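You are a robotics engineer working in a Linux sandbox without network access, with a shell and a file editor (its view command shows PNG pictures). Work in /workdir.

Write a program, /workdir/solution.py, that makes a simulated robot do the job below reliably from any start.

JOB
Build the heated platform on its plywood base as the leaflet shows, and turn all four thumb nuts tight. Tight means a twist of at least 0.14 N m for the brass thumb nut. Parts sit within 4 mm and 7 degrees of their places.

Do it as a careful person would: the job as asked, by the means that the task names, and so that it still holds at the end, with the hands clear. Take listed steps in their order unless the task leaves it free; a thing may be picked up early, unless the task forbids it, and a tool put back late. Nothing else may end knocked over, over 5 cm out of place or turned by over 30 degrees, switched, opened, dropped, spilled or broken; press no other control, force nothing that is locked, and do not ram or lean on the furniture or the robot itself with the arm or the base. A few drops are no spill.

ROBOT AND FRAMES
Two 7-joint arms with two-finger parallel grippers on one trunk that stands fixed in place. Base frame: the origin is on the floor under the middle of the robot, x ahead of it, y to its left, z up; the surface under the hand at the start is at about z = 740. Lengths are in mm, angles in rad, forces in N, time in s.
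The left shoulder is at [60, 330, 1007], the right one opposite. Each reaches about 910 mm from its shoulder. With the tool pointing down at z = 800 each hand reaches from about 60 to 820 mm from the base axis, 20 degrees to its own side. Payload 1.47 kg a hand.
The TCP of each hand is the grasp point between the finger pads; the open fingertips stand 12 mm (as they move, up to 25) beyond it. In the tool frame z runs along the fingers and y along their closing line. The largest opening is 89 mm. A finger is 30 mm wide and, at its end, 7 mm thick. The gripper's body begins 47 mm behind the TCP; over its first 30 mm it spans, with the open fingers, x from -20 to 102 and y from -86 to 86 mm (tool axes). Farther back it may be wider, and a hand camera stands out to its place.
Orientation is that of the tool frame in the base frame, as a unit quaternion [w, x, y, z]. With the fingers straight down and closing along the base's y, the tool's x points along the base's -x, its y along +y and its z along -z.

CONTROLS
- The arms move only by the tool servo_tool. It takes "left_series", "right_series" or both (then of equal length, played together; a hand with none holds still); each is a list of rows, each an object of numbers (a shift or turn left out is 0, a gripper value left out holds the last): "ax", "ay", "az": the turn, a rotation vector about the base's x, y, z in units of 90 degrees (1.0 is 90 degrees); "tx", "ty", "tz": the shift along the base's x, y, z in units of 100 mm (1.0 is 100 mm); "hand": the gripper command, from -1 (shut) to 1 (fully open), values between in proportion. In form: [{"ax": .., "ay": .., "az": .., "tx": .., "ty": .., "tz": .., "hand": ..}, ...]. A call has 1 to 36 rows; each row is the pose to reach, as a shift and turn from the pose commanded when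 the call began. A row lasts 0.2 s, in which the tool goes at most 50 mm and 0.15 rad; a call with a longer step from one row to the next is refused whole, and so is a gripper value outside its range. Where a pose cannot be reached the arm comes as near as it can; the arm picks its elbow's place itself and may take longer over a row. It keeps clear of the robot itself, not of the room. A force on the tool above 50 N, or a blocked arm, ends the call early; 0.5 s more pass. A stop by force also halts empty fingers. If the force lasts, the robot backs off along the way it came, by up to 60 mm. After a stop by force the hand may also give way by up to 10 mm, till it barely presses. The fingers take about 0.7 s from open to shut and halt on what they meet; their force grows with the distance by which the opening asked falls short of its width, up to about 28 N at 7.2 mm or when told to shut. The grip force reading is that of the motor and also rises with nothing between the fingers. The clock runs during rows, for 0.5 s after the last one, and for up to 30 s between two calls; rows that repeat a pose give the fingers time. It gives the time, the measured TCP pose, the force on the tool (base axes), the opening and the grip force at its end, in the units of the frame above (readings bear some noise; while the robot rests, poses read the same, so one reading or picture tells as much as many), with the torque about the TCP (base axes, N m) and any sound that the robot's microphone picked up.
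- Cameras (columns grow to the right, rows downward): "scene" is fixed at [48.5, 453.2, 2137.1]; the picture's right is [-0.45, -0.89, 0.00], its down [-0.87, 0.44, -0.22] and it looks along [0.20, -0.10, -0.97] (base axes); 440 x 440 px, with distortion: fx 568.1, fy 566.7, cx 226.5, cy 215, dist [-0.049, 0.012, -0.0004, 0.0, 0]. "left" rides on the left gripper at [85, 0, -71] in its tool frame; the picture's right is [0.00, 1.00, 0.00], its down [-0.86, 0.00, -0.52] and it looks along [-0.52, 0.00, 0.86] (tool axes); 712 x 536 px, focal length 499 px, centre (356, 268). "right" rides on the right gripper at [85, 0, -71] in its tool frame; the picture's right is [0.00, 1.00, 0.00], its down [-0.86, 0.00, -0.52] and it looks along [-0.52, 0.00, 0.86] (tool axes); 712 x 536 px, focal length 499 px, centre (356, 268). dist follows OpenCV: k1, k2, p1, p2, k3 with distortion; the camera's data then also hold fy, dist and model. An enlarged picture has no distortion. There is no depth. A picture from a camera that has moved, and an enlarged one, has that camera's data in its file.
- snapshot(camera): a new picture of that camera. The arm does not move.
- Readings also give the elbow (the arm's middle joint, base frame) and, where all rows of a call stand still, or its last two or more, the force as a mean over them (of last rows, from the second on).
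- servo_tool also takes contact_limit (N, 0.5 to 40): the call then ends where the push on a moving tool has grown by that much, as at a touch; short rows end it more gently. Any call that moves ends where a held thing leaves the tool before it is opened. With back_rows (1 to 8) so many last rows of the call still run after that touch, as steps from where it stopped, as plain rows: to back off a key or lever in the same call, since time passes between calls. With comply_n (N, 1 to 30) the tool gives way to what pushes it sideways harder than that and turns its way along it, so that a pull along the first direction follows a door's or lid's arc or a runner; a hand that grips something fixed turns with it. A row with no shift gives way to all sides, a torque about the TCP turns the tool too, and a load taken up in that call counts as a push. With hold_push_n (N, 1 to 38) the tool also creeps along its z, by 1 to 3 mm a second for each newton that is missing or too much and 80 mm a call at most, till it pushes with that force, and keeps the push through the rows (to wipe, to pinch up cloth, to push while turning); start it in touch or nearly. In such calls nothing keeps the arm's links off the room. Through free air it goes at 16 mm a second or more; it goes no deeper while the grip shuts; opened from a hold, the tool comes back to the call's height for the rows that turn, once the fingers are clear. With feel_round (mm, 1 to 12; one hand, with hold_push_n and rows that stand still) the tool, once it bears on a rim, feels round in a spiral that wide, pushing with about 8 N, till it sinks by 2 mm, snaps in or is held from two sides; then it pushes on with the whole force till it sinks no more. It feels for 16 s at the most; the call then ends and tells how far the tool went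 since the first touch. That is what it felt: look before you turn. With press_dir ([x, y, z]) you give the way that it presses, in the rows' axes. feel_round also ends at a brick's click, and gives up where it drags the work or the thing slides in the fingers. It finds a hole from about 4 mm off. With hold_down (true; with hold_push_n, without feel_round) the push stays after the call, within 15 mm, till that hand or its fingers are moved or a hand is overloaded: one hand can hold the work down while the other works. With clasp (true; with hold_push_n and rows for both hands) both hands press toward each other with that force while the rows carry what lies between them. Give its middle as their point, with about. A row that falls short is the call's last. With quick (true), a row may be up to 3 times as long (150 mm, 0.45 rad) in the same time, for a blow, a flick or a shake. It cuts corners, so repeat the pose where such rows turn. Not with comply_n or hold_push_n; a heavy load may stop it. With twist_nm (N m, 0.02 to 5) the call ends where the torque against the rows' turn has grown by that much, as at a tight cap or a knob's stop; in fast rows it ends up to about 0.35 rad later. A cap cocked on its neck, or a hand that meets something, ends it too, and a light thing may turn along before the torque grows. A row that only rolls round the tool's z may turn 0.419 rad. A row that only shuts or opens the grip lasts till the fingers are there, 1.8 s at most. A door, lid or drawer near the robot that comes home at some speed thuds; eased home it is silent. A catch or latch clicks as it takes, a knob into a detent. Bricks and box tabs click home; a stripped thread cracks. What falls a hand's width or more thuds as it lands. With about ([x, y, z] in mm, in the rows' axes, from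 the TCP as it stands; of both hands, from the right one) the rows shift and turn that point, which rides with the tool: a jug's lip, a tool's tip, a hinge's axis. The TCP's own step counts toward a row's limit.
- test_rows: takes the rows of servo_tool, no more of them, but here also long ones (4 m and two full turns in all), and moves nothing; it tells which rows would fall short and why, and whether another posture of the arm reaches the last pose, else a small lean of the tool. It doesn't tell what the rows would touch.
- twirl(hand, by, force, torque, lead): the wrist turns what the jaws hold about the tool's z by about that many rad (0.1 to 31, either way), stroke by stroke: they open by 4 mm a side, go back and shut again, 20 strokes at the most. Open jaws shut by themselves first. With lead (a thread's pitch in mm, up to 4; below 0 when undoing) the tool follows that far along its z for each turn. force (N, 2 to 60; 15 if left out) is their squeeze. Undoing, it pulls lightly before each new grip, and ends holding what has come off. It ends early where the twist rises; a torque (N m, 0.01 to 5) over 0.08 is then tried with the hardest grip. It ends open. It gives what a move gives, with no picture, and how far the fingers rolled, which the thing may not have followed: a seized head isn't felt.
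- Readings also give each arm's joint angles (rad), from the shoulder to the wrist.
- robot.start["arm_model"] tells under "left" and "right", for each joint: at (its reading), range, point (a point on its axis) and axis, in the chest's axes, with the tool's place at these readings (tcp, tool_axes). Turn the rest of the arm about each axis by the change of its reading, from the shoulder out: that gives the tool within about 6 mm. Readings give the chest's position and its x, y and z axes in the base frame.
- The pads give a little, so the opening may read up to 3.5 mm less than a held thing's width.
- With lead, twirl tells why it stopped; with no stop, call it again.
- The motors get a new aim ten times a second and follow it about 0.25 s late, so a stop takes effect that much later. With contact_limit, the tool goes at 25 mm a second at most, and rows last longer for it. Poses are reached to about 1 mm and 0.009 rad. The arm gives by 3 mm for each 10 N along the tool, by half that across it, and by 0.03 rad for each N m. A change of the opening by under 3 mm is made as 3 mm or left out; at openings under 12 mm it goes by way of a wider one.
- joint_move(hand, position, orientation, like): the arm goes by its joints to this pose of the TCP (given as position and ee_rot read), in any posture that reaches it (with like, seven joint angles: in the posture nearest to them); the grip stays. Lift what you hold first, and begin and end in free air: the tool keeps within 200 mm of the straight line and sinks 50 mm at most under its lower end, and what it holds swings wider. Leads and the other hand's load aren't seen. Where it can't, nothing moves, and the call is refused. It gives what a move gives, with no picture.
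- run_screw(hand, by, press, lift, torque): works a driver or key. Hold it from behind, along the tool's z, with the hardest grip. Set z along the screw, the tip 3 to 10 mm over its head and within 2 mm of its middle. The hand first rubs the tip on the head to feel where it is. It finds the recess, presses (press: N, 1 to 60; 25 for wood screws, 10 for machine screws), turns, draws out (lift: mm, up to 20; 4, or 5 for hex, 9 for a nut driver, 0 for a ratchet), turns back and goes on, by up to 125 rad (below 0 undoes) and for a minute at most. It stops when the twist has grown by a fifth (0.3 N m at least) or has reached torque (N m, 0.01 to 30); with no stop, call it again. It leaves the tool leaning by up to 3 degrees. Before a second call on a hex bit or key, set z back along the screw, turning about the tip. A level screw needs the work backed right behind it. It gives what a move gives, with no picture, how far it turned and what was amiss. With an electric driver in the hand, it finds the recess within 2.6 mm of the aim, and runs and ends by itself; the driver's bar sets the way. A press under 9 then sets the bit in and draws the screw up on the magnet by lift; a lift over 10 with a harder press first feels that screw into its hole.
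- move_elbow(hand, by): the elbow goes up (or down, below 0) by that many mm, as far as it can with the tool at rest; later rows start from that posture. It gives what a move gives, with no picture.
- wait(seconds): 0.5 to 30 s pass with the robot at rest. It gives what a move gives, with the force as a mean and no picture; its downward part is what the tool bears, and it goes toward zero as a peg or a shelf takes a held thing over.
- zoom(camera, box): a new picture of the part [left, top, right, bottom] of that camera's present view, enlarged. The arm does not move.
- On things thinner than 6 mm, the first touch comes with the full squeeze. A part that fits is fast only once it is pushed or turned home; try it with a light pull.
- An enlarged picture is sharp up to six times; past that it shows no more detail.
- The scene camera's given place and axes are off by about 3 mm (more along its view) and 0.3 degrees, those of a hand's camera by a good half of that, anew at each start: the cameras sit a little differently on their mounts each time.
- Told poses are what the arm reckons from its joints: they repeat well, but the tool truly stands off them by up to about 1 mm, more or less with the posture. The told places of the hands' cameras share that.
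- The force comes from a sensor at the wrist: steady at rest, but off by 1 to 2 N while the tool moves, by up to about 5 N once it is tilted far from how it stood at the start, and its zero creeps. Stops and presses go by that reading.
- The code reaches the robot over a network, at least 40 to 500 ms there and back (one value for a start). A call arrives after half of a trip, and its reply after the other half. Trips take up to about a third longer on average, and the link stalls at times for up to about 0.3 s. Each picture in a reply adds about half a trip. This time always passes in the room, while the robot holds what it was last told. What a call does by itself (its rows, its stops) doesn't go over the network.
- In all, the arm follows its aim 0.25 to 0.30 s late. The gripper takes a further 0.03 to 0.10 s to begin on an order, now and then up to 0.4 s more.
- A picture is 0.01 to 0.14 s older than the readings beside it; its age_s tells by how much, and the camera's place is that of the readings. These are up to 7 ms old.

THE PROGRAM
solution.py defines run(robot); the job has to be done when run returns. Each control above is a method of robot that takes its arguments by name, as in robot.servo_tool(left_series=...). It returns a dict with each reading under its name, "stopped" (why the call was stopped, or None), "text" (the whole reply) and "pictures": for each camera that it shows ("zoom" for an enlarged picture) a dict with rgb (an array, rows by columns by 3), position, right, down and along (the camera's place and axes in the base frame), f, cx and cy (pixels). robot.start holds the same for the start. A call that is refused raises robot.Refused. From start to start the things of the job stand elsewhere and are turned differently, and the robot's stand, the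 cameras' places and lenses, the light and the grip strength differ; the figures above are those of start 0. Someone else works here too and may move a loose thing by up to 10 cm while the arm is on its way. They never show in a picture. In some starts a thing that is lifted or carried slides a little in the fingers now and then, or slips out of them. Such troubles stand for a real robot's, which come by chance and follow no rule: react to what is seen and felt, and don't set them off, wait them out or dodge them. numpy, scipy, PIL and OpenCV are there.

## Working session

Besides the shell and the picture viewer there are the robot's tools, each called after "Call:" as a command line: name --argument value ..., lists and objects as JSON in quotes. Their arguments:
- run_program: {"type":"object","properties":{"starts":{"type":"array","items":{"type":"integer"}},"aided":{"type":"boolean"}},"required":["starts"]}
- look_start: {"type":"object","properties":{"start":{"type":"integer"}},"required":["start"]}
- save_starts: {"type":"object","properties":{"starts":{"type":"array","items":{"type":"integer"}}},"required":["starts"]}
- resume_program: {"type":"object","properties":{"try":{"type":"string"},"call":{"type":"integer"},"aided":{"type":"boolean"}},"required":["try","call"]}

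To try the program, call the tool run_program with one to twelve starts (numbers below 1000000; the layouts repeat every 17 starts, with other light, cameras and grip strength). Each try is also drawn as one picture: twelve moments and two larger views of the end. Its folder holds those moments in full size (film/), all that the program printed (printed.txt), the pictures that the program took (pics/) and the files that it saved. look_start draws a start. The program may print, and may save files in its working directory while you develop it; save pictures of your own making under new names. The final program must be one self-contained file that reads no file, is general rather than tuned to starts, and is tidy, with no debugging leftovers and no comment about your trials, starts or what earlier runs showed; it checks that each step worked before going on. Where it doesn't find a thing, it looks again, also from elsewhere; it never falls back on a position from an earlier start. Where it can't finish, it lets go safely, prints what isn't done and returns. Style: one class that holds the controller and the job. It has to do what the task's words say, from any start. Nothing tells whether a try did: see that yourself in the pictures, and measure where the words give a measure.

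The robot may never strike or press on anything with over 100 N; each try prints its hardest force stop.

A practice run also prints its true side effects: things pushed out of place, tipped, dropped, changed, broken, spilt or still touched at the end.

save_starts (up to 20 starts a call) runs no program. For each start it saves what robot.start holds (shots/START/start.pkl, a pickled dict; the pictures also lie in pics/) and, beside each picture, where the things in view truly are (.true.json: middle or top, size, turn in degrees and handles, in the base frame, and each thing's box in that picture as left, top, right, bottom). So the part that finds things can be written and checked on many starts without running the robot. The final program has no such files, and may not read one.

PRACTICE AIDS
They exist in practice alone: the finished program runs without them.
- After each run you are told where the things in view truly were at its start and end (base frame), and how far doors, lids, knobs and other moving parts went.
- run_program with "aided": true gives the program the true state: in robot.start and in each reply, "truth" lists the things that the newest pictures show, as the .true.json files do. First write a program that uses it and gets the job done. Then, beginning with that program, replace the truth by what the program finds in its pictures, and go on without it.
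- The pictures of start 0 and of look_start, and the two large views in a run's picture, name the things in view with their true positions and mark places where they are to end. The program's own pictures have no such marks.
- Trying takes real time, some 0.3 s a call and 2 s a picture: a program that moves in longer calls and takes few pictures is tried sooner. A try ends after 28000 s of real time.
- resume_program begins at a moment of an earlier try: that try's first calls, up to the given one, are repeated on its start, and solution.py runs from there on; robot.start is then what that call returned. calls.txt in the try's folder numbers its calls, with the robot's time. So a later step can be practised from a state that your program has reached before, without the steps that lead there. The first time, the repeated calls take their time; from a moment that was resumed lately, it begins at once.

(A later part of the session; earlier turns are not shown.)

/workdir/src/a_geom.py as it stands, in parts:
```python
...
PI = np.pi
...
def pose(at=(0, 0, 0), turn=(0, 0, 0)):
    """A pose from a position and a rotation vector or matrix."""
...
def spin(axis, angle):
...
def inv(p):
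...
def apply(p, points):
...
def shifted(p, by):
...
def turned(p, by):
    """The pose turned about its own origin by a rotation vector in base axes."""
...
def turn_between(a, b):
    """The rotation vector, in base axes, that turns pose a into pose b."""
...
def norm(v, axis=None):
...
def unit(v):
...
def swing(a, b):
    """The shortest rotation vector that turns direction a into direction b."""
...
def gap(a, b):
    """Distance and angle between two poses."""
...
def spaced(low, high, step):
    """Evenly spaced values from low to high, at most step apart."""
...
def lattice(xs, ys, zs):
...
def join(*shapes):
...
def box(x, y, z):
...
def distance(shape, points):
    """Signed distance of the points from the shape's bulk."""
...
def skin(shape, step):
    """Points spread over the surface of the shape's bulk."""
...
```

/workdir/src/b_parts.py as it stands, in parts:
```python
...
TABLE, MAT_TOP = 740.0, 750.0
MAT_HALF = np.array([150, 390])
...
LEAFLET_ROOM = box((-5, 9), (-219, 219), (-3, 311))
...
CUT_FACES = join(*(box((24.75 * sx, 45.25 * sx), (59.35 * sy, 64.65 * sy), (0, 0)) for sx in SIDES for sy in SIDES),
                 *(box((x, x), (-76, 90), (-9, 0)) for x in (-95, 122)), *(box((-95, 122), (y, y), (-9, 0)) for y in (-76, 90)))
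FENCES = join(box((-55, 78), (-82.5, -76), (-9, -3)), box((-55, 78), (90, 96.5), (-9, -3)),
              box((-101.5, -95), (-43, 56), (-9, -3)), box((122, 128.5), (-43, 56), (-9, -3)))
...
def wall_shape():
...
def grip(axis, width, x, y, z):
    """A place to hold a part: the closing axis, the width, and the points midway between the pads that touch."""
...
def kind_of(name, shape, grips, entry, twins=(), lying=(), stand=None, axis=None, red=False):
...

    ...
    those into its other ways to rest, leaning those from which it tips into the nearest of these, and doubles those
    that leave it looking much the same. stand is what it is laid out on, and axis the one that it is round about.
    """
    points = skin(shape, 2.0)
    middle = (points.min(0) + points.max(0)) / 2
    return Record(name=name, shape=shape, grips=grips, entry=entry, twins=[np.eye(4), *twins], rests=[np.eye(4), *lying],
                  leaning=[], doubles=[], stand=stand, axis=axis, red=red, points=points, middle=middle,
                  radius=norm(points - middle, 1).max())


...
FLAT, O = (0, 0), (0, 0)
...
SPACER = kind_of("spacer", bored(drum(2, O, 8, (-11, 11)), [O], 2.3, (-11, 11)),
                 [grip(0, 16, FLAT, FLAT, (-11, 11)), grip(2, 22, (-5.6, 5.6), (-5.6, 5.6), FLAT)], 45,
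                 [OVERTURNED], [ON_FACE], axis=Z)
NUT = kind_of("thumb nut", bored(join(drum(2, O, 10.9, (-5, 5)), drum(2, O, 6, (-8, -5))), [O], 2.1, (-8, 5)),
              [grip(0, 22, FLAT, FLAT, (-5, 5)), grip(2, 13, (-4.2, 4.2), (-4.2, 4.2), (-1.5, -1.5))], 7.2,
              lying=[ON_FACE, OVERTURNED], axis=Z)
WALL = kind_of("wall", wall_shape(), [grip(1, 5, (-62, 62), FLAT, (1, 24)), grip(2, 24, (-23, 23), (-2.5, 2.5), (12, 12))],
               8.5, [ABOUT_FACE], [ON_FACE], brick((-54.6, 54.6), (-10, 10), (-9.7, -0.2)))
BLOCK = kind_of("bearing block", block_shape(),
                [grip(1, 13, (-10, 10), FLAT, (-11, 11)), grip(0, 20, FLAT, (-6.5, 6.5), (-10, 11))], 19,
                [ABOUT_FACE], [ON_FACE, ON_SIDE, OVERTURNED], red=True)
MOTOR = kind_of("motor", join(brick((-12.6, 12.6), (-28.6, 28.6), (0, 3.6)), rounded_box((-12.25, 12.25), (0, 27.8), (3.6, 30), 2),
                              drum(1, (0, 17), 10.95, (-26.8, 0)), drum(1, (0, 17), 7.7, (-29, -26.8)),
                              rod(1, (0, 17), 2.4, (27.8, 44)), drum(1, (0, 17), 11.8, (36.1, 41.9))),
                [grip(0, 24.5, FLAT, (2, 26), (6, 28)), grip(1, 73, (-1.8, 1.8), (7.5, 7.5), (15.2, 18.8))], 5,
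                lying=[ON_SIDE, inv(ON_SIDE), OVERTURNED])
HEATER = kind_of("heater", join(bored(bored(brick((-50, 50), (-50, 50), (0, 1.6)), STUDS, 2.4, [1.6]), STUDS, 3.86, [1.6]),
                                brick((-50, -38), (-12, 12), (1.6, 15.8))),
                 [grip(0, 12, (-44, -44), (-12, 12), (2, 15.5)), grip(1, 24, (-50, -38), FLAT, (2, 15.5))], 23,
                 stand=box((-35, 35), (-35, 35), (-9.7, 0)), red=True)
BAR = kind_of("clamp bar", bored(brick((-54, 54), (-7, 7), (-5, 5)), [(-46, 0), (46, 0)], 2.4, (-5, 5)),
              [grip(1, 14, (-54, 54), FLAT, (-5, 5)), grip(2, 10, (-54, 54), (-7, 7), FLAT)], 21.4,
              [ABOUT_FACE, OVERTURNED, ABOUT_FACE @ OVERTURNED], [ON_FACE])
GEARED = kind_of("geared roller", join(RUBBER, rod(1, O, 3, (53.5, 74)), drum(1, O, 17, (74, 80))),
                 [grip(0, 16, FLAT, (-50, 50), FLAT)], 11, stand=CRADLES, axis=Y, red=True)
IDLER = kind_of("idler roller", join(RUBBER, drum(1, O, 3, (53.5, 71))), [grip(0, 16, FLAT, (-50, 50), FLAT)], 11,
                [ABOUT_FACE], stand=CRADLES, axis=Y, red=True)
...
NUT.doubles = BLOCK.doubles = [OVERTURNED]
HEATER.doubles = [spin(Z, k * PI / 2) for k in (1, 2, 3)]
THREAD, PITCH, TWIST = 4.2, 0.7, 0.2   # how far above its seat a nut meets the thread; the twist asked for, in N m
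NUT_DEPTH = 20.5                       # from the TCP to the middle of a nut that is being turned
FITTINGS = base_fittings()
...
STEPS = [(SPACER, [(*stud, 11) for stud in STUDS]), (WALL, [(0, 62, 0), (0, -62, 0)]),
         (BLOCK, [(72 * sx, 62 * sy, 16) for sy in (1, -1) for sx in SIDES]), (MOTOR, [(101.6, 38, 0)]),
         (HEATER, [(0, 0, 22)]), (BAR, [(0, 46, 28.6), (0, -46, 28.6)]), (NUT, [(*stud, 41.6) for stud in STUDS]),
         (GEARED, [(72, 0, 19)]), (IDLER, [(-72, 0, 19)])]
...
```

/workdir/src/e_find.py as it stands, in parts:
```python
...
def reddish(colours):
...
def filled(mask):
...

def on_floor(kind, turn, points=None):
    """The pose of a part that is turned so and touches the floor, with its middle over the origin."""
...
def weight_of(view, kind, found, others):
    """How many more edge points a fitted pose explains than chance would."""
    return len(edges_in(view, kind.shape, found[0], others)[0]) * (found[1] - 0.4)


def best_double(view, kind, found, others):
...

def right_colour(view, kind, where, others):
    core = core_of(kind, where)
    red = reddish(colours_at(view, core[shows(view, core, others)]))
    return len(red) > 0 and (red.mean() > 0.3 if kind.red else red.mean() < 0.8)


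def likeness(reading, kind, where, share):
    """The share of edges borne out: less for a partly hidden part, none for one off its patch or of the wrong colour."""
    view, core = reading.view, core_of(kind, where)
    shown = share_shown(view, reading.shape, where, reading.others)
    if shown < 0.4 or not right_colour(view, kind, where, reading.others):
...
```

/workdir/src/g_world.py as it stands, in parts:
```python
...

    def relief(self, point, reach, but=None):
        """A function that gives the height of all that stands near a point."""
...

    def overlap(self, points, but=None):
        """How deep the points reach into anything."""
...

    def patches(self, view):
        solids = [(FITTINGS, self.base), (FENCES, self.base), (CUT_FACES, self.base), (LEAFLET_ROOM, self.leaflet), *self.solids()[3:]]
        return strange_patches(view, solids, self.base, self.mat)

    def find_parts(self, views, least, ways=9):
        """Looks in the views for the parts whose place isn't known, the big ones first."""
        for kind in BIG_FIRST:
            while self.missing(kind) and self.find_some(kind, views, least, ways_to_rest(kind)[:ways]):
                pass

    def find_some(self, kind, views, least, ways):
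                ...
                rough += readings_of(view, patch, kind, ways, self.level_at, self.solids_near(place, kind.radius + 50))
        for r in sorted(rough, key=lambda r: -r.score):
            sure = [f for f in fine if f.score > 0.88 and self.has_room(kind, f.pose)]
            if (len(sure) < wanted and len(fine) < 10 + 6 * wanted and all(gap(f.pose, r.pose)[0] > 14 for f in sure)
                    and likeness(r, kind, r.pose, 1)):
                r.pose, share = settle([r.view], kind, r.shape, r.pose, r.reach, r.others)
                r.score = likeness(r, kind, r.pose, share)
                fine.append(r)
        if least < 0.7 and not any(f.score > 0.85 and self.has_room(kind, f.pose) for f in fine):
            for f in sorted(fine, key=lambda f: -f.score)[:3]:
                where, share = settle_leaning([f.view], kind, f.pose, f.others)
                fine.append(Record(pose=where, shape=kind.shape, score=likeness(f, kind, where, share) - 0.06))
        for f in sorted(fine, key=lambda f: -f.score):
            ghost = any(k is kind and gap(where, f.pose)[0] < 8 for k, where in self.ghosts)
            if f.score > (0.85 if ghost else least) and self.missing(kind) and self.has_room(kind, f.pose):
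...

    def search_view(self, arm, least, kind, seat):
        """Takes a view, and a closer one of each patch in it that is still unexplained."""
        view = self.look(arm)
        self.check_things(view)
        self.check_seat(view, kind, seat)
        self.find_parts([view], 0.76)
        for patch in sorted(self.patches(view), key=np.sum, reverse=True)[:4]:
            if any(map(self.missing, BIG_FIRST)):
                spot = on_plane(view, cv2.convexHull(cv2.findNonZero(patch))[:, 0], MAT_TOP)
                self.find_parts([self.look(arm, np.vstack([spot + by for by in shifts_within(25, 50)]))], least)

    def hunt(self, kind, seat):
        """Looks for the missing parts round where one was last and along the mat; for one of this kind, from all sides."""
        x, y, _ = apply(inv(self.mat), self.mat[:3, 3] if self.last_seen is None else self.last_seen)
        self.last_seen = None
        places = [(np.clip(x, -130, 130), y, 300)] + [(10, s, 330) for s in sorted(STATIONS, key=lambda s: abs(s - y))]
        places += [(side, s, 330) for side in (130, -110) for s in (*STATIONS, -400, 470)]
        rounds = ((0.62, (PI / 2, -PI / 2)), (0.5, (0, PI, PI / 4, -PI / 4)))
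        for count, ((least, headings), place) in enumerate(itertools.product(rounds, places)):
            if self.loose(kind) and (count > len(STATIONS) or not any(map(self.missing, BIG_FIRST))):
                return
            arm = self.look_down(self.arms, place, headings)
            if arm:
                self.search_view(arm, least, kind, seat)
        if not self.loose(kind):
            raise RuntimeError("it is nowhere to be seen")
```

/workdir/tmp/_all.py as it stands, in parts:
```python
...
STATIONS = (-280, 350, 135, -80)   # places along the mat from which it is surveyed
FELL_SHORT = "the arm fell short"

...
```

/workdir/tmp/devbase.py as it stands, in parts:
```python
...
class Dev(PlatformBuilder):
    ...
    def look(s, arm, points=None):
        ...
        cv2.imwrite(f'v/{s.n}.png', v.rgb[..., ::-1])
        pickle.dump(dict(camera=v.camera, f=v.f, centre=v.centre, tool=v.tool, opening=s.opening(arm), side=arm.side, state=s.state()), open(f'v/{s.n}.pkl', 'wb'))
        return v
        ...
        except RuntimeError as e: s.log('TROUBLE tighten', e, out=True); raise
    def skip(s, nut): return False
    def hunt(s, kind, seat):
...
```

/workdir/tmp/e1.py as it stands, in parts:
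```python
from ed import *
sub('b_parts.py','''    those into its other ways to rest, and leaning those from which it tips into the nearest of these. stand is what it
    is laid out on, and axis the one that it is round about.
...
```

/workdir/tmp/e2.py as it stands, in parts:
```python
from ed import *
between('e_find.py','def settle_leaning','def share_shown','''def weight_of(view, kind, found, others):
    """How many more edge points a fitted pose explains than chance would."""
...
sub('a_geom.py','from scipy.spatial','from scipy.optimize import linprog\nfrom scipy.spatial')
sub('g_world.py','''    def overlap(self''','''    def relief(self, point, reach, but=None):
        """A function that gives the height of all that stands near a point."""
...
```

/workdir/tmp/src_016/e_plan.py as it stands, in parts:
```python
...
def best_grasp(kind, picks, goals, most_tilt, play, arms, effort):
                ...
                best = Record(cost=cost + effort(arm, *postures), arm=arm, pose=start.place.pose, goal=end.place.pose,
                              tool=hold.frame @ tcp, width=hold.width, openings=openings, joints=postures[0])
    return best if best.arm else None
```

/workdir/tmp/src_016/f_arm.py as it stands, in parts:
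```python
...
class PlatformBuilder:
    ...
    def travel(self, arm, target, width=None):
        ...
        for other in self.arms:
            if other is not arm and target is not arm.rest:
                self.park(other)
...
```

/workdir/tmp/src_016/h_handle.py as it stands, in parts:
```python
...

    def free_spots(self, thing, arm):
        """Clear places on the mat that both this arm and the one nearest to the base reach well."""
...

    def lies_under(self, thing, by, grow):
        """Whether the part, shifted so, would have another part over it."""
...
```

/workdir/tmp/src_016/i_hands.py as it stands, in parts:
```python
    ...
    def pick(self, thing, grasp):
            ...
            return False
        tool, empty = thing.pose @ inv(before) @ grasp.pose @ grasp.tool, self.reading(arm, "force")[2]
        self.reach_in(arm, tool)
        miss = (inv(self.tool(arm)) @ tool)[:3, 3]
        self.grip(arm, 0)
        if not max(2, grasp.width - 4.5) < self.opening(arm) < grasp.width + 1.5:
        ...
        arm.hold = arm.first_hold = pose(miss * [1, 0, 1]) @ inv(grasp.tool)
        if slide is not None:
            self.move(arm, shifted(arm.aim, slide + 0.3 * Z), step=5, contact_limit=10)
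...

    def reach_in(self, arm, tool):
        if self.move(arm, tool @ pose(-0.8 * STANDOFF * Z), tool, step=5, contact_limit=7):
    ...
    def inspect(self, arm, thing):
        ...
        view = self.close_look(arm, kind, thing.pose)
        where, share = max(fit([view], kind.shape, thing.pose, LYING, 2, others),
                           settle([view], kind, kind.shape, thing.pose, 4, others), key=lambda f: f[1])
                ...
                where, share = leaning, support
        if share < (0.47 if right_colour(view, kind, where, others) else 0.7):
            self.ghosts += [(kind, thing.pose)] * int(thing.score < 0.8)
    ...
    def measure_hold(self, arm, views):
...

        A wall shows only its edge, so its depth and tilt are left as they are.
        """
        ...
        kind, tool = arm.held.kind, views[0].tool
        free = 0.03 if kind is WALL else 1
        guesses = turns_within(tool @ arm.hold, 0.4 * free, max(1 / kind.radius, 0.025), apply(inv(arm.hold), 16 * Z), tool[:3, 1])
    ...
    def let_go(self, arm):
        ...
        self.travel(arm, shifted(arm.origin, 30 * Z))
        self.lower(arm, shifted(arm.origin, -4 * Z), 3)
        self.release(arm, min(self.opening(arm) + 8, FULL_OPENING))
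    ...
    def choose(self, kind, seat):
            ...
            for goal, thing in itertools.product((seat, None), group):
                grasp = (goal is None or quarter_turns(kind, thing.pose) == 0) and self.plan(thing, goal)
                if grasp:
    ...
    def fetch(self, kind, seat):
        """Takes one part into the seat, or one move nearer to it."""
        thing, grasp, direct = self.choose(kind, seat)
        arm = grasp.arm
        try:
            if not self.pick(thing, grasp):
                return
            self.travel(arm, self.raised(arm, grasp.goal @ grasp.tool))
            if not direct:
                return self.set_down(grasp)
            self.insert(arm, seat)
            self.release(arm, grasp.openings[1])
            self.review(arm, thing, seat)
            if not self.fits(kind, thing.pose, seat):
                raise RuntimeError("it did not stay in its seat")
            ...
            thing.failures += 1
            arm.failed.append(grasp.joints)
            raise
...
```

View /workdir/tmp/a.png

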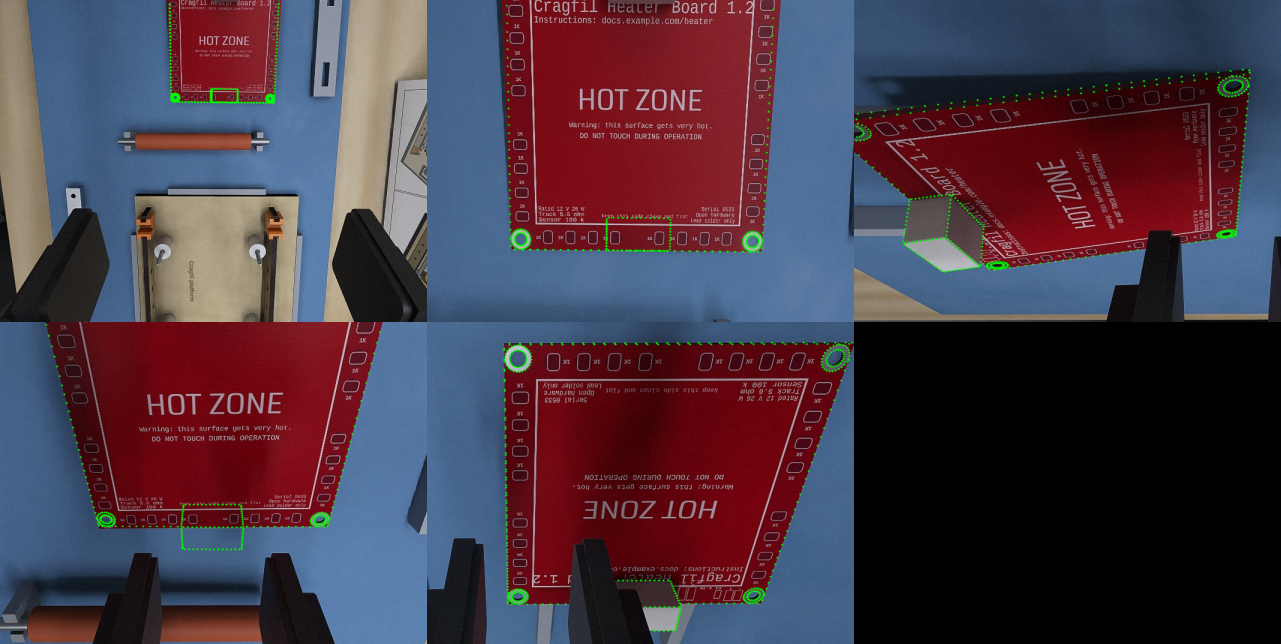

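```bash
cd /workdir && cat > tmp/e3.py <<'E'
from ed import *
# parts
sub('b_parts.py','''    that leave it looking much the same. stand is what it is laid out on, and axis the one that it is round about.
''','''    that leave it looking much the same. stand is what it is laid out on, and axis the one that it is round about.
    red tells its colour, and pale holds points on it that must be in sight and are not red.
''')
sub('b_parts.py','''red=red, points=points, middle=middle,
                  radius=''','''red=red, pale=None, points=points,
                  middle=middle, radius=''')
sub('b_parts.py','''HEATER.doubles = [spin(Z, k * PI / 2) for k in (1, 2, 3)]
''','''HEATER.doubles, HEATER.pale = [spin(Z, k * PI / 2) for k in (1, 2, 3)], lattice((-46, -42), (-8, 0, 8), [15.8])
HEATER_FACE = box((-34, 48), (-48, 48), (1.6, 1.6))
''')
sub('b_parts.py','''[grip(1, 5, (-62, 62), FLAT, (1, 24)), grip(2, 24, (-23, 23), (-2.5, 2.5), (12, 12))],
''','''
               [grip(1, 5, (-62, 62), FLAT, (1, 24)), *(grip(2, 24, x, (-2.5, 2.5), (12, 12)) for x in ((-23, 23), (-63, -46), (46, 63)))],
''')
sub('b_parts.py','wall_shape(), \n','wall_shape(),\n')
# find
sub('e_find.py','''    """How many more edge points a fitted pose explains than chance would."""
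    return len(edges_in(view, kind.shape, found[0], others)[0]) * (found[1] - 0.4)
''','''    """How many more edge points a fitted pose explains than chance would."""
    where, share = found
    return len(edges_in(view, kind.shape, where, others)[0]) * (share - 0.4) * (1 if right_colour(view, kind, where, others) else 0.3)
''')
between('e_find.py','def right_colour','def likeness','''def right_colour(view, kind, where, others):
    def redness(points):
        red = reddish(colours_at(view, points[shows(view, points, others)]))
        return red.mean() if len(red) else np.nan
    if kind.pale is not None and not redness(apply(where, kind.pale)) < 0.3:
        return False
    return redness(core_of(kind, where)) > 0.3 if kind.red else redness(core_of(kind, where)) < 0.8


''')
sub('e_find.py','''def on_floor(''','''def patches_on_heater(view, heater, solids):
    """Masks of what hides the heater's red face, apart from its print and the solids."""
    scale = scale_on_mat(view)
    bare = cover(view, [(HEATER_FACE, heater)]) > grown(cover(view, [*solids, *view.screens]), 2 * scale)
    return filled(grown(np.uint8(bare & ~reddish(view.rgb.astype(np.float32))), 3.5 * scale, cv2.MORPH_OPEN))


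def on_floor(''')
# world
between('g_world.py','    def patches(self','    def find_parts','''    def patches(self, view):
        """Masks of what is unexplained in a view, the biggest first."""
        solids = [(FITTINGS, self.base), (FENCES, self.base), (CUT_FACES, self.base), (LEAFLET_ROOM, self.leaflet), *self.solids()[3:]]
        found = strange_patches(view, solids, self.base, self.mat)
        for heater in (thing.pose for thing in self.things if thing.kind is HEATER):
            found += patches_on_heater(view, heater, [solid for solid in solids[4:] if solid[1][2, 3] > heater[2, 3] + 2])
        return sorted(found, key=np.sum, reverse=True)

''')
between('g_world.py','''        for r in sorted(rough, key''','''        for f in sorted(fine, key=lambda f: -f.score):
            ghost''','''        for r in sorted(rough, key=lambda r: -r.score):
            sure = [f for f in fine if f.score > 0.88 and self.has_room(kind, f.pose)]
            if (len(sure) < wanted and len(fine) < 10 + 6 * wanted and all(gap(f.pose, r.pose)[0] > 14 for f in sure)
                    and any(likeness(r, kind, r.pose @ turn, 1) for turn in [np.eye(4), *kind.doubles])):
                found = settle([r.view], kind, r.shape, r.pose, r.reach, r.others)
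                r.pose, share = found if right_colour(r.view, kind, found[0], r.others) else best_double(r.view, kind, found, r.others)
                r.score = likeness(r, kind, r.pose, share)
                fine.append(r)
        if least < 0.7 and not any(f.score > 0.85 and self.has_room(kind, f.pose) for f in fine):
            for f in sorted(fine, key=lambda f: -f.score)[:3]:
                where, share = settle_leaning(f.view, kind, f.pose, f.others, self.relief(kind, f.pose))
                fine.append(Record(pose=where, shape=kind.shape, score=likeness(f, kind, where, share) - 0.05))
''')
between('g_world.py','    def relief','    def overlap','''    def relief(self, kind, where, but=None):
        """A function that gives the height of all that stands round a part."""
        def cell(points):
            return tuple(np.clip((points - where[:3, 3])[:, :2].T / 2.5 + count, 0, 2 * count).astype(int))
        count = int(kind.radius / 2.5) + 25
        heights = np.full((2 * count + 1, 2 * count + 1), TABLE)
        for shape, place, *_ in [(FITTINGS, self.base), (FENCES, self.base), *self.solids(but)[3:]]:
            points = apply(place, skin(shape, 2.0))
            np.maximum.at(heights, cell(points), points[:, 2])
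        return lambda points: np.maximum(heights[cell(points)], self.level_at(points))

''')
between('g_world.py','    def search_view',None,'''    def search_view(self, arm, least, kind, seat):
        """Takes a view, and an enlarged one of each unexplained patch in it. Gives the places of these patches."""
        view, places = self.look(arm), []
        self.check_things(view)
        self.check_seat(view, kind, seat)
        self.find_parts([view], 0.8)
        for patch in self.patches(view)[:4]:
            if any(map(self.missing, BIG_FIRST)):
                spot = on_plane(view, cv2.convexHull(cv2.findNonZero(patch))[:, 0], MAT_TOP)
                self.find_parts([self.look(arm, np.vstack([spot + by for by in shifts_within(25, 50)]))], least)
                places.append((spot.min(0) + spot.max(0)) / 2)
        return places

    def hunt(self, kind, seat):
        """Looks for the missing parts: where one was last, along the mat, and over each patch that is unexplained.

        While none of this kind is known, it goes on from other sides and asks for less likeness.
        """
        def done():
            return self.loose(kind) and (count > len(STATIONS) or not any(map(self.missing, BIG_FIRST)))
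        x, y, _ = apply(inv(self.mat), self.mat[:3, 3] if self.last_seen is None else self.last_seen)
        self.last_seen, count = None, 0
        tour = [(np.clip(x, -130, 130), y, 300)] + [(10, s, 330) for s in sorted(STATIONS, key=lambda s: abs(s - y))]
        tour += [(side, s, 330) for side in (130, -110) for s in (*STATIONS, -400, 470)]
        for far, near, headings in ((0.74, 0.64, (PI / 2, -PI / 2)), (0.6, 0.5, (0, PI, PI / 4, -PI / 4))):
            visited = []
            for place in tour:
                arm = None if done() else self.look_down(self.arms, place, headings)
                for spot in self.search_view(arm, far, kind, seat)[:2] if arm else []:
                    if not self.loose(kind) and all(norm(spot - other) > 40 for other in visited):
                        visited.append(spot)
                        arm = self.look_down(self.arms, apply(inv(self.mat), spot) + 250 * Z, headings)
                        if arm:
                            self.search_view(arm, near, kind, seat)
                count += 1
        if not self.loose(kind):
            raise RuntimeError("it is nowhere to be seen")
''')
sub('g_world.py','if least < 0.7 and not any','if least < 0.75 and len(views) == 1 and not any')
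# inspect
between('i_hands.py','''        where, share = max(fit([view], kind.shape, thing.pose, LYING''','''        if share < (0.47''','''        found = max(fit([view], kind.shape, thing.pose, LYING, 2, others),
                    settle([view], kind, kind.shape, thing.pose, 4, others), key=lambda f: f[1])
        if found[1] < 0.85 or quarter_turns(kind, found[0]):
            patch = cover(view, [(kind.shape, found[0])])
            readings = readings_of(view, patch, kind, ways_to_rest(kind, False), self.level_at, others)
            fits = [settle([view], kind, kind.shape, r.pose, r.reach, others) for r in readings]
            fits = [(p, s - 0.04) for p, s in fits if self.overlap(apply(p, kind.points[::2]), thing) < 2.5]
            found = best_double(view, kind, max([found, *fits], key=lambda f: f[1]), others)
        where, share = found
        if share < 0.78:
            leaning, support = settle_leaning(view, kind, where, others, self.relief(kind, where, thing))
            if support > share + 0.06 and self.overlap(apply(leaning, kind.points[::2]), thing) < 2.5:
                where, share = leaning, support
''')
E
cd tmp && python3 e3.py && cat t7.py t14.py t33.py
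```

```text
from lib import *
NAME={'platform wall':WALL,'clamp bar':BAR,'idler roller':IDLER,'geared roller':GEARED,'nylon spacer':SPACER,'bearing block':BLOCK,'platform heater':HEATER,'roller motor':MOTOR}
if __name__=='__main__':
  ims=[]
  for s in map(int,sys.argv[1:]):
    b=fresh(s); b.find_layout(); vs=survey(s); t=time.time()
    b.map_out(vs)
    print(s,'time %.0f'%(time.time()-t),(b.mat[:2,3]-offs[s]).round(1),(b.base[:2,3]-offs[s]).round(1),'missing',[k.name for k in BIG_FIRST if b.missing(k)],' '.join('%s%.2f'%(t.kind.name.split()[-1][:3],t.score)+('' if t.pose[2,2]>.995 else '/%.0f'%np.degrees(np.arccos(t.pose[2,2]))) for t in b.things if t.score<.8 or t.pose[2,2]<.995),len(b.stands))
    dump(b,f'world{s}.pkl')
    for t in json.load(open(f'/workdir/shots/{s}/pics/000_scene.true.json'))['things']:
        k=NAME.get(t['name'])
        if k:
            e=min([(norm(apply(x.pose,k.middle)-t['centre']),x.score) for x in b.things if x.kind is k],default=(99,0))
            if e[0]>3: print('   off',t['name'],t['centre'],t['tilt'],np.round(e,2))
from lib import *
for s in map(int,sys.argv[1:]):
    b=world(s); out=[]; t0=time.time(); worst=0
    for arm in b.arms:
        b.readings[arm.side+'_joint angles']=posture(arm.chain,arm.rest)
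    for kind,seats in STEPS:
        for seat in seats:
            seat=pose(seat)
            for leg in range(5):
                if not b.loose(kind): out.append(kind.name[:3]+'?'); break
                t=time.time()
                try: thing,g,direct=b.choose(kind,seat)
                except RuntimeError as e: out.append('FAIL '+kind.name); break
                worst=max(worst,time.time()-t)
                tl=[np.degrees(np.arccos(min(1,-(p@g.tool)[2,2]))) for p in (g.pose,g.goal)]
                slide=b.way_out(thing,g.pose@g.tool,g.width)
                out.append(f"{kind.name.split()[0][:3]}{'' if direct else '>'}{g.arm.side[0].upper()}{g.cost:.1f}"+('' if max(tl)<3 else '(%.0f,%.0f)'%tuple(tl))+(f' tool{g.tool[:3,3].round()} at{g.pose[:3,3].round()} to{g.goal[:3,3].round()}' if g.cost>5 else '')+('!' if g.openings[1]-g.width<5 else '')+('' if slide is None else f' slide{slide.round()}'))
                b.readings[g.arm.side+'_joint angles']=posture(g.arm.chain,g.goal@g.tool)
                thing.pose=g.goal
                if direct: thing.seat=seat; break
    print(s,'%.0fs %.1f'%(time.time()-t0,worst),' '.join(out))
import sys; sys.path.insert(0,'tmp')
from lib import *
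d=pickle.load(open('runs/014_start33/st/308.pkl','rb')); b=restore(d)
for arm in b.arms: b.readings[arm.side+'_joint angles']=posture(arm.chain,arm.rest)
t=b.loose(NUT)[0]; t.pose=pose((373.1,-76.6,745))@OVERTURNED
seat=pose((46,-46,45.8))
for leg in range(4):
    t0=time.time(); thing,g,direct=b.choose(NUT,seat)
    print(direct,g.arm.side,round(g.cost,1),g.width,g.openings,'tool',fp(g.tool),'tilts',[round(np.degrees(np.arccos(min(1,-(p@g.tool)[2,2])))) for p in (g.pose,g.goal)],'goal',g.goal[:3,3],np.degrees(np.arccos(g.goal[2,2])),time.time()-t0)
    if direct: break
    q=quarter_turns(NUT,g.goal); ax=g.goal[:3,2]; goalz=Z if q==0 else -Z if q==2 else unit(ax*[1,1,0])
    w=turned(g.goal,swing(ax,goalz)); w[2,3]=750+(8,10.9,5)[q]; thing.pose=w
```

```bash
cd /workdir && cat > tmp/e4.py <<'E'
from ed import *
between('h_handle.py','    def free_spots','    def lies_under','''    def free_spots(self, thing, arms, span):
        """Clear places on the mat that the arms reach well, for a part that stretches by span to either side."""
        def room_at(points):
            rim = (MAT_HALF + 15 - np.abs(apply(inv(self.mat), points)[:, :2])).min(1)
            return np.min([rim] + [distance(shape, apply(inv(where), points + 4 * Z)) for shape, where, _ in self.solids()[1:]], 0)
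        spots, count = apply(self.mat, lattice(*(spaced(-h, h, 15) for h in MAT_HALF - 25), [0])), int(np.ceil(norm(span) / 20))
        room = np.min([room_at(spots + span * k / max(count, 1)) for k in range(-count, count + 1)], 0)
        room -= max(thing.kind.radius - norm(span), 12)
        costs = norm(spots - thing.pose[:3, 3], 1) / 500 + np.maximum(45 - room, 0) / 15
        for reach in (norm((spots - arm.chain.points[0])[:, :2], 1) for arm in arms):
            costs += np.maximum(np.abs(reach - 470) - 130, 0) / 25
        costs[room < 8] = np.inf
        for _ in range(3):
            if np.isfinite(costs.min()):
                spot = spots[costs.argmin()]
                yield Record(at=spot, cost=costs.min(), crowd=self.crowd(thing.kind, pose(spot), 5.0, thing))
                costs[norm(spots - spot, 1) < 70] = np.inf

    def ways_to_set_down(self, thing, arm):
        """Places and poses, no farther from upright than now, that this arm and the ones to follow reach."""
        kind, goals, spots = thing.kind, [], {}
        arms = self.arms if kind.slat else [arm, min(self.arms, key=lambda a: norm(a.chain.points[0] - self.base[:3, 3]))]
        for rest in kind.rests[kind is WALL:] + kind.leaning:
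            turns, on_axis = np.arccos(rest[2, 2]) / (PI / 2) * (kind.axis is not Y), stands_on_axis(kind, rest)
            half = np.ptp(apply(rest, kind.points), axis=0)[:2] / 2
            span = AXES[half.argmax()] * np.ptp(half) * (kind.radius > 45)
            for k in range(0 if turns > quarter_turns(kind, thing.pose) + 0.1 else 1 if on_axis else 8):
                heading, key = spin(Z, k * PI / 4), k % 4 * span.any()
                if key not in spots:
                    spots[key] = list(self.free_spots(thing, arms, apply(heading, span)))
                for spot in spots[key]:
                    poses = equals(kind, pose(spot.at) @ heading @ on_floor(kind, rest))
                    goals += [Record(pose=where, crowd=spot.crowd, cost=spot.cost + 12 * turns)
                              for where in poses[::12 if kind.axis is Z and not on_axis else 1]]
        return goals

    def plan_handover(self, kind, picks, goals, play):
        """A grasp that lifts a slat from its side and holds it out, half upright, for the other hand's grasp."""
        found = []
        for (giver, taker), heading in itertools.product(itertools.permutations(self.arms), (0, 0.5, -0.5)):
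            where = pose(HANDOVER, Z * heading) @ spin(X, -np.sign(taker.chain.points[0][1]) * PI / 4)
            alone = Record(points=np.zeros((0, 3)), margins=np.zeros(0))
            take = best_grasp(kind, [Record(pose=where, crowd=alone, cost=0)], goals, 0.6, (16, play[1]), [taker], self.effort)
            if take:
                hand = apply(where @ take.tool, np.vstack([skin(s, 4.0) for s in (fingers(take.openings[0]), knuckles(take.openings[0]), WRIST)]))
                crowd = Record(points=hand, margins=np.full(len(hand), 10.0))
                give = best_grasp(kind, picks, [Record(pose=p, crowd=crowd, cost=take.cost) for p in equals(kind, where)],
                                  STEEPEST, play, [giver], self.effort)
                if give:
                    give.then = take
                    found.append(give)
        return min(found, key=lambda g: g.cost, default=None)

    def plan(self, thing, seat):
        """A grasp that takes a part to its seat or, with seat None, to a better place and way to lie."""
        kind, upright = thing.kind, quarter_turns(thing.kind, thing.pose) == 0
        for margins, play in (((3.0, 1.5), (10, 6)), ((1.2, 0.4), (6, 4))) if seat is None or upright or kind.slat else ():
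            crowd = self.crowd(kind, thing.pose, margins[0], thing)
            picks = [Record(pose=where, crowd=crowd, cost=0) for where in spun(kind, thing.pose)]
            if seat is None:
                grasps = [best_grasp(kind, picks, self.ways_to_set_down(thing, arm), STEEPEST, play, [arm], self.effort)
                          for arm in self.arms]
                grasp = min(filter(None, grasps), key=lambda g: g.cost, default=None)
            else:
                crowd = self.crowd(kind, self.base @ seat, margins[1], thing)
                goals = [Record(pose=where, crowd=crowd, cost=0) for where in equals(kind, self.base @ seat)]
                grasp = (best_grasp(kind, picks, goals, 0.6, play, self.arms, self.effort) if upright
                         else self.plan_handover(kind, picks, goals, play))
            if grasp:
                return grasp
        return None

''')
sub('e_plan.py','openings=openings, joints=postures[0])','openings=openings, joints=postures[0], then=None)')
sub('e_plan.py','FELL_SHORT = ','HANDOVER = (430, 0, 900)           # where a part goes from one hand to the other\nFELL_SHORT = ')
sub('b_parts.py','pale=None, points=points,','pale=None, slat=False, points=points,')
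sub('b_parts.py','''are not red.
''','''are not red. A slat is long and flat,
    so that one hand cannot stand it up from its side.
''')
sub('b_parts.py','HEATER_FACE = ','WALL.slat = BAR.slat = True\nHEATER_FACE = ')
sub('i_hands.py','''grasp = (goal is None or quarter_turns(kind, thing.pose) == 0) and self.plan(thing, goal)''','grasp = self.plan(thing, goal)')
E
cd tmp && python3 e4.py && cat > t44.py <<'E'
from lib import *
# dry run: one part of a kind lies in each rest near its origin
def stage(s,kind):
    b=world(s)
    for arm in b.arms: b.readings[arm.side+'_joint angles']=posture(arm.chain,arm.rest)
    for k,seats in STEPS:
        if k is kind: return b,seats
        for seat in seats:
            if b.loose(k): t=b.loose(k)[0]; t.seat=pose(seat); t.pose=b.base@t.seat
def legs(b,thing,seat):
    out=[]; kind=thing.kind
    for leg in range(5):
        t=time.time()
        try: thing,g,direct=b.choose(kind,seat)
        except RuntimeError as e: return out+['FAIL']
        for g in (g,g.then):
          if g:
            tl=[np.degrees(np.arccos(min(1,-(p@g.tool)[2,2]))) for p in (g.pose,g.goal)]
            out.append(f"{'' if direct else '>'}{g.arm.side[0].upper()}{g.cost:.1f}(%.0f,%.0f)"%tuple(tl)+f'w{g.width}'+(f'{g.tool[:3,3].round()}' if kind.slat else '')+('!' if g.openings[0]-g.width<7 else ''))
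        out.append('%.0fs'%(time.time()-t))
        if direct: return out
        g_=g if g else None
        thing.pose=last.goal if 0 else thing.pose
        thing.pose=b._g.goal
        if kind is NUT:
            q=quarter_turns(NUT,thing.pose); ax=thing.pose[:3,2]; w=turned(thing.pose,swing(ax,Z if q==0 else -Z if q==2 else unit(ax*[1,1,0]))); w[2,3]=750+(8,10.9,5)[q]; thing.pose=w
    return out+['LOOP']
_c=PlatformBuilder.choose
def choose(s,k,seat):
    r=_c(s,k,seat); s._g=r[1]; return r
PlatformBuilder.choose=choose
K=dict(S=SPACER, W=WALL, B=BLOCK, M=MOTOR, H=HEATER, C=BAR, N=NUT, G=GEARED, I=IDLER)
if __name__=='__main__':
  rng=np.random.default_rng(0)
  for s in map(int,sys.argv[2:]):
    for kind in [K[c] for c in sys.argv[1]]:
      for ri,rest in enumerate(kind.rests):
        if ri==0 and not kind.stand or kind is WALL and ri==0: continue
        b,seats=stage(s,kind); L=b.loose(kind); i=rng.integers(len(L)); thing=L[i]; seat=pose(seats[i%len(seats)])
        b.things=[t for t in b.things if t.kind is not kind or t is thing]
        for _ in range(200):
            p=thing.pose[:3,3]+rng.normal(0,35,3); p[2]=b.level_at(p[None])[0]
            w=pose(p,Z*(np.arctan2(thing.pose[1,0],thing.pose[0,0])+rng.normal(0,.3 if kind.radius>45 else 9)))@on_floor(kind,rest)
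            if b.overlap(apply(w,kind.points),thing)<0.3: break
        thing.pose=w
        print(s,kind.name,ri,w[:3,3].round(),' '.join(legs(b,thing,seat)),flush=True)
E
OMP_NUM_THREADS=1 timeout 550 python3 t44.py WC 0 1 3 11 > o1.txt 2>&1 & cd /workdir/tmp; OMP_NUM_THREADS=1 timeout 550 python3 t44.py WC 2 7 13 16 > o2.txt 2>&1; wait; cat o1.txt o2.txt
```

```text
python3.13: can't open file '/workdir/tmp/t44.py': [Errno 2] No such file or directory
python3.13: can't open file '/workdir/tmp/t44.py': [Errno 2] No such file or directoryTraceback (most recent call last):
  File "/workdir/tmp/e4.py", line 76, in <module>
    sub('e_plan.py','FELL_SHORT = ','HANDOVER = (430, 0, 900)           # where a part goes from one hand to the other\nFELL_SHORT = ')
    ~~~^^^^^^^^^^^^^^^^^^^^^^^^^^^^^^^^^^^^^^^^^^^^^^^^^^^^^^^^^^^^^^^^^^^^^^^^^^^^^^^^^^^^^^^^^^^^^^^^^^^^^^^^^^^^^^^^^^^^^^^^^^^^^^^^
  File "/workdir/tmp/ed.py", line 3, in sub
    s=open(f).read(); assert s.count(a)>=1,(f,a); assert c==0 or s.count(a)==1,(f,a,s.count(a)); open(f,'w').write(s.replace(a,b))
                             ^^^^^^^^^^^^^
AssertionError: ('/workdir/src/e_plan.py', 'FELL_SHORT = ')
```

```bash
cd /workdir/tmp && grep -n "FELL_SHORT =" ../src/*.py; cat > e5.py <<'E'
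from ed import *
sub('f_arm.py','FELL_SHORT = ','HANDOVER = (430, 0, 900)           # where a part goes from one hand to the other\nFELL_SHORT = ')
sub('b_parts.py','pale=None, points=points,','pale=None, slat=False, points=points,')
sub('b_parts.py','''are not red.
''','''are not red. A slat is long and flat,
    so that one hand cannot stand it up from its side.
''')
sub('b_parts.py','HEATER_FACE = ','WALL.slat = BAR.slat = True\nHEATER_FACE = ')
sub('i_hands.py','''grasp = (goal is None or quarter_turns(kind, thing.pose) == 0) and self.plan(thing, goal)''','grasp = self.plan(thing, goal)')
E
python3 e5.py; cat > t44.py <<'E'
from lib import *
# dry run: one part of a kind lies in each rest near its origin
def stage(s,kind):
    b=world(s)
    for arm in b.arms: b.readings[arm.side+'_joint angles']=posture(arm.chain,arm.rest)
    for k,seats in STEPS:
        if k is kind: return b,seats
        for seat in seats:
            if b.loose(k): t=b.loose(k)[0]; t.seat=pose(seat); t.pose=b.base@t.seat
def legs(b,thing,seat):
    out=[]; kind=thing.kind
    for leg in range(5):
        t=time.time()
        try: thing,g0,direct=b.choose(kind,seat)
        except RuntimeError as e: return out+['FAIL']
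        for g in (g0,g0.then):
          if g:
            tl=[np.degrees(np.arccos(min(1,-(p@g.tool)[2,2]))) for p in (g.pose,g.goal)]
            out.append(f"{'' if direct else '>'}{g.arm.side[0].upper()}{g.cost:.1f}(%.0f,%.0f)"%tuple(tl)+f'w{g.width}'+(f'{g.tool[:3,3].round()}' if kind.slat else '')+('!' if g.openings[0]-g.width<7 else ''))
        out.append('%.0fs'%(time.time()-t))
        if direct: return out
        thing.pose=g0.goal
        if kind is NUT:
            q=quarter_turns(NUT,thing.pose); ax=thing.pose[:3,2]; w=turned(thing.pose,swing(ax,Z if q==0 else -Z if q==2 else unit(ax*[1,1,0]))); w[2,3]=750+(8,10.9,5)[q]; thing.pose=w
    return out+['LOOP']
K=dict(S=SPACER, W=WALL, B=BLOCK, M=MOTOR, H=HEATER, C=BAR, N=NUT, G=GEARED, I=IDLER)
if __name__=='__main__':
  rng=np.random.default_rng(0)
  for s in map(int,sys.argv[2:]):
    for kind in [K[c] for c in sys.argv[1]]:
      for ri,rest in enumerate(kind.rests):
        if ri==0 and not kind.stand or kind is WALL and ri==0: continue
        b,seats=stage(s,kind); L=b.loose(kind)
        if not L: continue
        i=rng.integers(len(L)); thing=L[i]; seat=pose(seats[i%len(seats)])
        b.things=[t for t in b.things if t.kind is not kind or t is thing]
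        for _ in range(200):
            p=thing.pose[:3,3]+rng.normal(0,35,3); p[2]=b.level_at(p[None])[0]
            w=pose(p,Z*(np.arctan2(thing.pose[1,0],thing.pose[0,0])+rng.normal(0,.3 if kind.radius>45 else 9)))@on_floor(kind,rest)
            if b.overlap(apply(w,kind.points),thing)<0.3: break
        thing.pose=w
        print(s,kind.name,ri,w[:3,3].round(),' '.join(legs(b,thing,seat)),flush=True)
E
export OMP_NUM_THREADS=1; timeout 550 python3 t44.py WC 0 1 3 11 > o1.txt 2>&1 & timeout 550 python3 t44.py WC 2 7 13 16 > o2.txt 2>&1; wait; cat o1.txt o2.txt
```

```text
../src/f_arm.py:6:FELL_SHORT = "the arm fell short"
0 wall 1 [576.  74. 742.] R14.8(0,45)w24[-66.  24.  12.] L4.2(45,0)w5[-0.  0. 31.] 3s
0 clamp bar 1 [293. 457. 757.] L12.1(15,47)w10[-50.  23.   0.] R4.3(45,0)w14[ 0.  0. 22.] 4s
1 wall 1 [579. 513. 764.] L21.4(0,45)w24[-64.  24.  12.] R11.5(52,30)w5[80.  0. 31.] 3s
1 clamp bar 1 [387. 188. 757.] R11.5(15,47)w10[50. 23.  0.] L4.1(45,0)w14[ 0.  0. 22.] 6s
3 wall 1 [683. 644. 742.] >L25.1(15,15)w24[66. 26. 12.] 15s R14.9(0,45)w24[-66.  24.  12.] L4.1(45,0)w5[-0.  0. 31.] 4s
3 clamp bar 1 [359. 324. 757.] R11.7(15,47)w10[-53.  24.   0.] L4.1(45,0)w14[ 0.  0. 22.] 6s
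11 wall 1 [710. 695. 752.] >L21.7(15,15)w24[ 2. 26. 12.] 19s R14.5(0,45)w24[67. 24. 12.] L4.0(45,0)w5[-0.  0. 31.] 4s
11 clamp bar 1 [673. 524. 757.] >L17.4(0,0)w10[33. 19.  0.] 14s R11.5(15,47)w10[50. 23.  0.] L4.1(45,0)w14[ 0.  0. 22.] 4s
2 wall 1 [576. -25. 742.] L14.6(0,45)w24[67. 24. 12.]! R4.0(45,0)w5[-0.  0. 31.] 7s
2 clamp bar 1 [262. 294. 757.] R11.7(15,47)w10[-50.  23.   0.] L4.1(45,0)w14[ 0.  0. 22.] 4s
7 wall 1 [579. 664. 764.] >L21.1(0,0)w24[-64.  24.  12.] 17s R14.9(0,45)w24[-66.  24.  12.] L4.1(45,0)w5[-0.  0. 31.] 4s
7 clamp bar 1 [381. 312. 757.] R11.7(15,47)w10[-50.  23.   0.] L4.1(45,0)w14[ 0.  0. 22.] 7s
13 wall 1 [675. 521. 764.] L15.2(0,45)w24[-64.  15.  12.] R6.3(47,15)w5[17.  0. 43.] 6s
13 clamp bar 1 [438. 161. 747.] R11.6(15,47)w10[-50.  23.   0.] L4.1(45,0)w14[ 0.  0. 22.] 6s
16 wall 1 [545.  93. 752.] R14.6(0,45)w24[-66.  24.  12.] L4.0(45,0)w5[-0.  0. 31.] 6s
16 clamp bar 1 [374. 465. 757.] R12.8(30,52)w10[-57.  21.   0.] L4.0(45,0)w14[ 0.  0. 22.] 7s
```

```bash
cd /workdir/tmp && cat > e6.py <<'E'
from ed import *
between('i_hands.py','''        tool, empty = thing.pose @ inv(before)''','''        if slide is not None:''','''        tool, empty = thing.pose @ inv(before) @ grasp.pose @ grasp.tool, self.reading(arm, "force")[2]
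        slide = self.way_out(thing, tool, grasp.width)
        self.take(thing, grasp, tool)
''')
sub('i_hands.py','''    def reach_in(self''','''    def take(self, thing, grasp, tool):
        """Goes in to the tool's pose and shuts the fingers on the part."""
        arm = grasp.arm
        self.reach_in(arm, tool)
        miss = (inv(self.tool(arm)) @ tool)[:3, 3]
        self.grip(arm, 0)
        if not max(2, grasp.width - 4.5) < self.opening(arm) < grasp.width + 1.5:
            self.grip(arm, grasp.openings[0])
            self.back_off(arm)
            raise RuntimeError("the fingers did not close on it")
        arm.held = thing
        arm.hold = arm.first_hold = pose(miss * [1, 0, 1]) @ inv(grasp.tool)

    def hand_over(self, giver, grasp):
        """Has the other hand take the part that one hand holds out."""
        arm, thing = grasp.arm, giver.held
        where = aligned(thing.kind, grasp.pose, self.measure(giver, False))
        if gap(where, grasp.pose)[1] > 0.35:
            raise RuntimeError("it has turned too far in the fingers")
        self.travel(arm, where @ grasp.tool @ pose(-3 * STANDOFF * Z), grasp.openings[0])
        if self.move(arm, where @ grasp.tool @ pose(-STANDOFF * Z), step=20):
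            raise RuntimeError("the hands cannot come together")
        others = [(shape(round(self.opening(giver))), self.tool(giver), 1) for shape in (fingers, knuckles)]
        where, _ = fit([self.look(arm)], thing.kind.shape, where, (1.5, 1.5, 1, 0.01, 0.005, 0.01), 3, others, where)
        self.take(thing, grasp, where @ grasp.tool)
        giver.held, arm.origin = None, pose(giver.origin[:3, 3] + 12 * Z, upright(arm.aim))
        self.grip(giver, self.opening(giver) + 16)
        self.move(giver, giver.aim @ pose(-3 * STANDOFF * Z), step=25)

    def reach_in(self''')
sub('i_hands.py','''        A wall shows only its edge, so its depth and tilt are left as they are.''','''        A wall that is held by its faces shows only its edge, so its depth and tilt are left as they are.''')
sub('i_hands.py','free = 0.03 if kind is WALL else 1','free = 0.03 if kind is WALL and abs(arm.hold[1, 1]) > 0.9 else 1')
sub('i_hands.py','self.lower(arm, shifted(arm.origin, -4 * Z), 3)','self.lower(arm, shifted(arm.origin, -15 * Z), 3)')
sub('i_hands.py','''        thing, grasp, direct = self.choose(kind, seat)
        arm = grasp.arm
        try:
            if not self.pick(thing, grasp):
                return
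            self.travel(arm, self.raised(arm, grasp.goal @ grasp.tool))
            if not direct:
                return self.set_down(grasp)
            self.insert(arm, seat)
            self.release(arm, grasp.openings[1])
            self.review(arm, thing, seat)
''','''        thing, first, direct = self.choose(kind, seat)
        grasp = first.then or first
        arm = grasp.arm
        try:
            if not self.pick(thing, first):
                return
            if first.then:
                self.travel(first.arm, first.goal @ first.tool)
                self.hand_over(first.arm, grasp)
            self.travel(arm, self.raised(arm, grasp.goal @ grasp.tool))
            if not direct:
                return self.set_down(grasp)
            self.insert(arm, seat)
            self.release(arm, grasp.openings[1])
            self.review(arm, thing, seat)
''')
sub('i_hands.py','arm.failed.append(grasp.joints)','first.arm.failed.append(first.joints)')
sub('f_arm.py','if other is not arm and target is not arm.rest:','if other is not arm and not other.held and target is not arm.rest:')
sub('h_handle.py','            if take:\n','            if take and take.cost < 7:\n')
sub('/workdir/tmp/devbase.py','''    def skip(s, nut)''','''    drop = staticmethod(lambda thing: None)
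    def play(s, arm, poses, width=None, **o):
        k = s.drop(arm.held) if arm.held and not o and width is None and len(poses) > 3 and not getattr(arm.held, 'dropped', 0) else None
        if k is None: return super().play(arm, poses, width, **o)
        arm.held.dropped = 1; k = min(k, len(poses) - 1); rows = []
        for i, p in enumerate(poses[:k + 2]):
            rows.append(dict(zip(("tx", "ty", "tz", "ax", "ay", "az"), map(float, np.r_[(p[:3, 3] - arm.aim[:3, 3]) / 100, turn_between(arm.aim, p) / (PI / 2)]))))
            if i >= k: rows[-1]['hand'] = float(2 * (s.opening(arm) + 14) / FULL_OPENING - 1)
        s.log('DROP', arm.held.kind.name, k, 'from', arm.aim[:3, 3], 'at', poses[k - 1][:3, 3])
        s.call('servo_tool', **{arm.side + '_series': rows}); s.take_aim(arm); s.dropped.append(arm.held.kind)
        s.grip(arm, 0); s.log('DROP did not fall', out=True)
    dropped = []
    def hand_over(s, giver, g):
        s.log(' handover to', g.arm.side, fp(g.tool)); n = s.n; FITS.clear()
        try: super().hand_over(giver, g)
        finally: s.log('  handover fits', np.array([f[1] for f in FITS]))
    def skip(s, nut)''')
sub('/workdir/tmp/devbase.py',"opening=s.opening(arm), side=arm.side,","opening=s.opening(arm), side=arm.side, truth=s.truth,")
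E
python3 e6.py && export OMP_NUM_THREADS=1 && (timeout 570 python3 t7.py 0 1 2 3 4 5 6 7 8 > o1.txt 2>&1 & timeout 570 python3 t7.py 9 10 11 12 13 14 15 16 > o2.txt 2>&1; wait; cat o1.txt o2.txt)
```

```text
0 time 17 [402.7 289.9] [423.1 302.6] missing [] rol0.79 rol0.79 5
1 time 13 [402.8 289.2] [422.8 301.9] missing [] blo0.93/90 blo0.82/90 5
2 time 16 [402.6 290.2] [422.9 303.7] missing [] blo0.81/90 5
3 time 18 [402.7 291.1] [422.7 303.7] missing []  5
4 time 18 [404.  289.7] [424.1 302.2] missing [] rol0.76 bar0.77 spa0.80 5
5 time 31 [403.9 290.5] [423.4 304.3] missing ['clamp bar'] nut0.82/90 bar0.72 5
   off clamp bar [420.0, 179.0, 755.0] 0 [135.71   0.72]
6 time 14 [403.8 290. ] [423.9 303.2] missing [] blo0.93/90 5
7 time 23 [403.6 290.2] [423.4 302.4] missing [] rol0.79 bar0.76 blo0.92/90 nut0.87/90 5
8 time 27 [403.  289.4] [423.3 303.1] missing [] bar0.78 blo0.79 bar0.71 5
9 time 22 [403.  290.2] [423.1 301.9] missing []  4
10 time 13 [402.4 290.3] [421.6 303.7] missing [] rol0.79 5
11 time 16 [402.9 289.7] [422.9 303.7] missing []  5
12 time 27 [402.9 289.4] [423.2 302.8] missing ['motor']  5
   off roller motor [360.0, -108.0, 764.0] 13 [99  0]
13 time 22 [403.6 290.9] [423.7 304. ] missing [] blo0.84/90 5
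14 time 30 [403.5 288.9] [422.9 302.3] missing ['motor'] spa0.99/90 bar0.75 5
   off roller motor [418.0, -43.0, 765.0] 0 [99  0]
15 time 13 [403.2 290.2] [422.7 303.2] missing [] wal0.78 rol0.78 rol0.79 bar0.80 5
16 time 23 [402.6 291.3] [422.4 303.7] missing [] nut0.75 nut0.75 5
```

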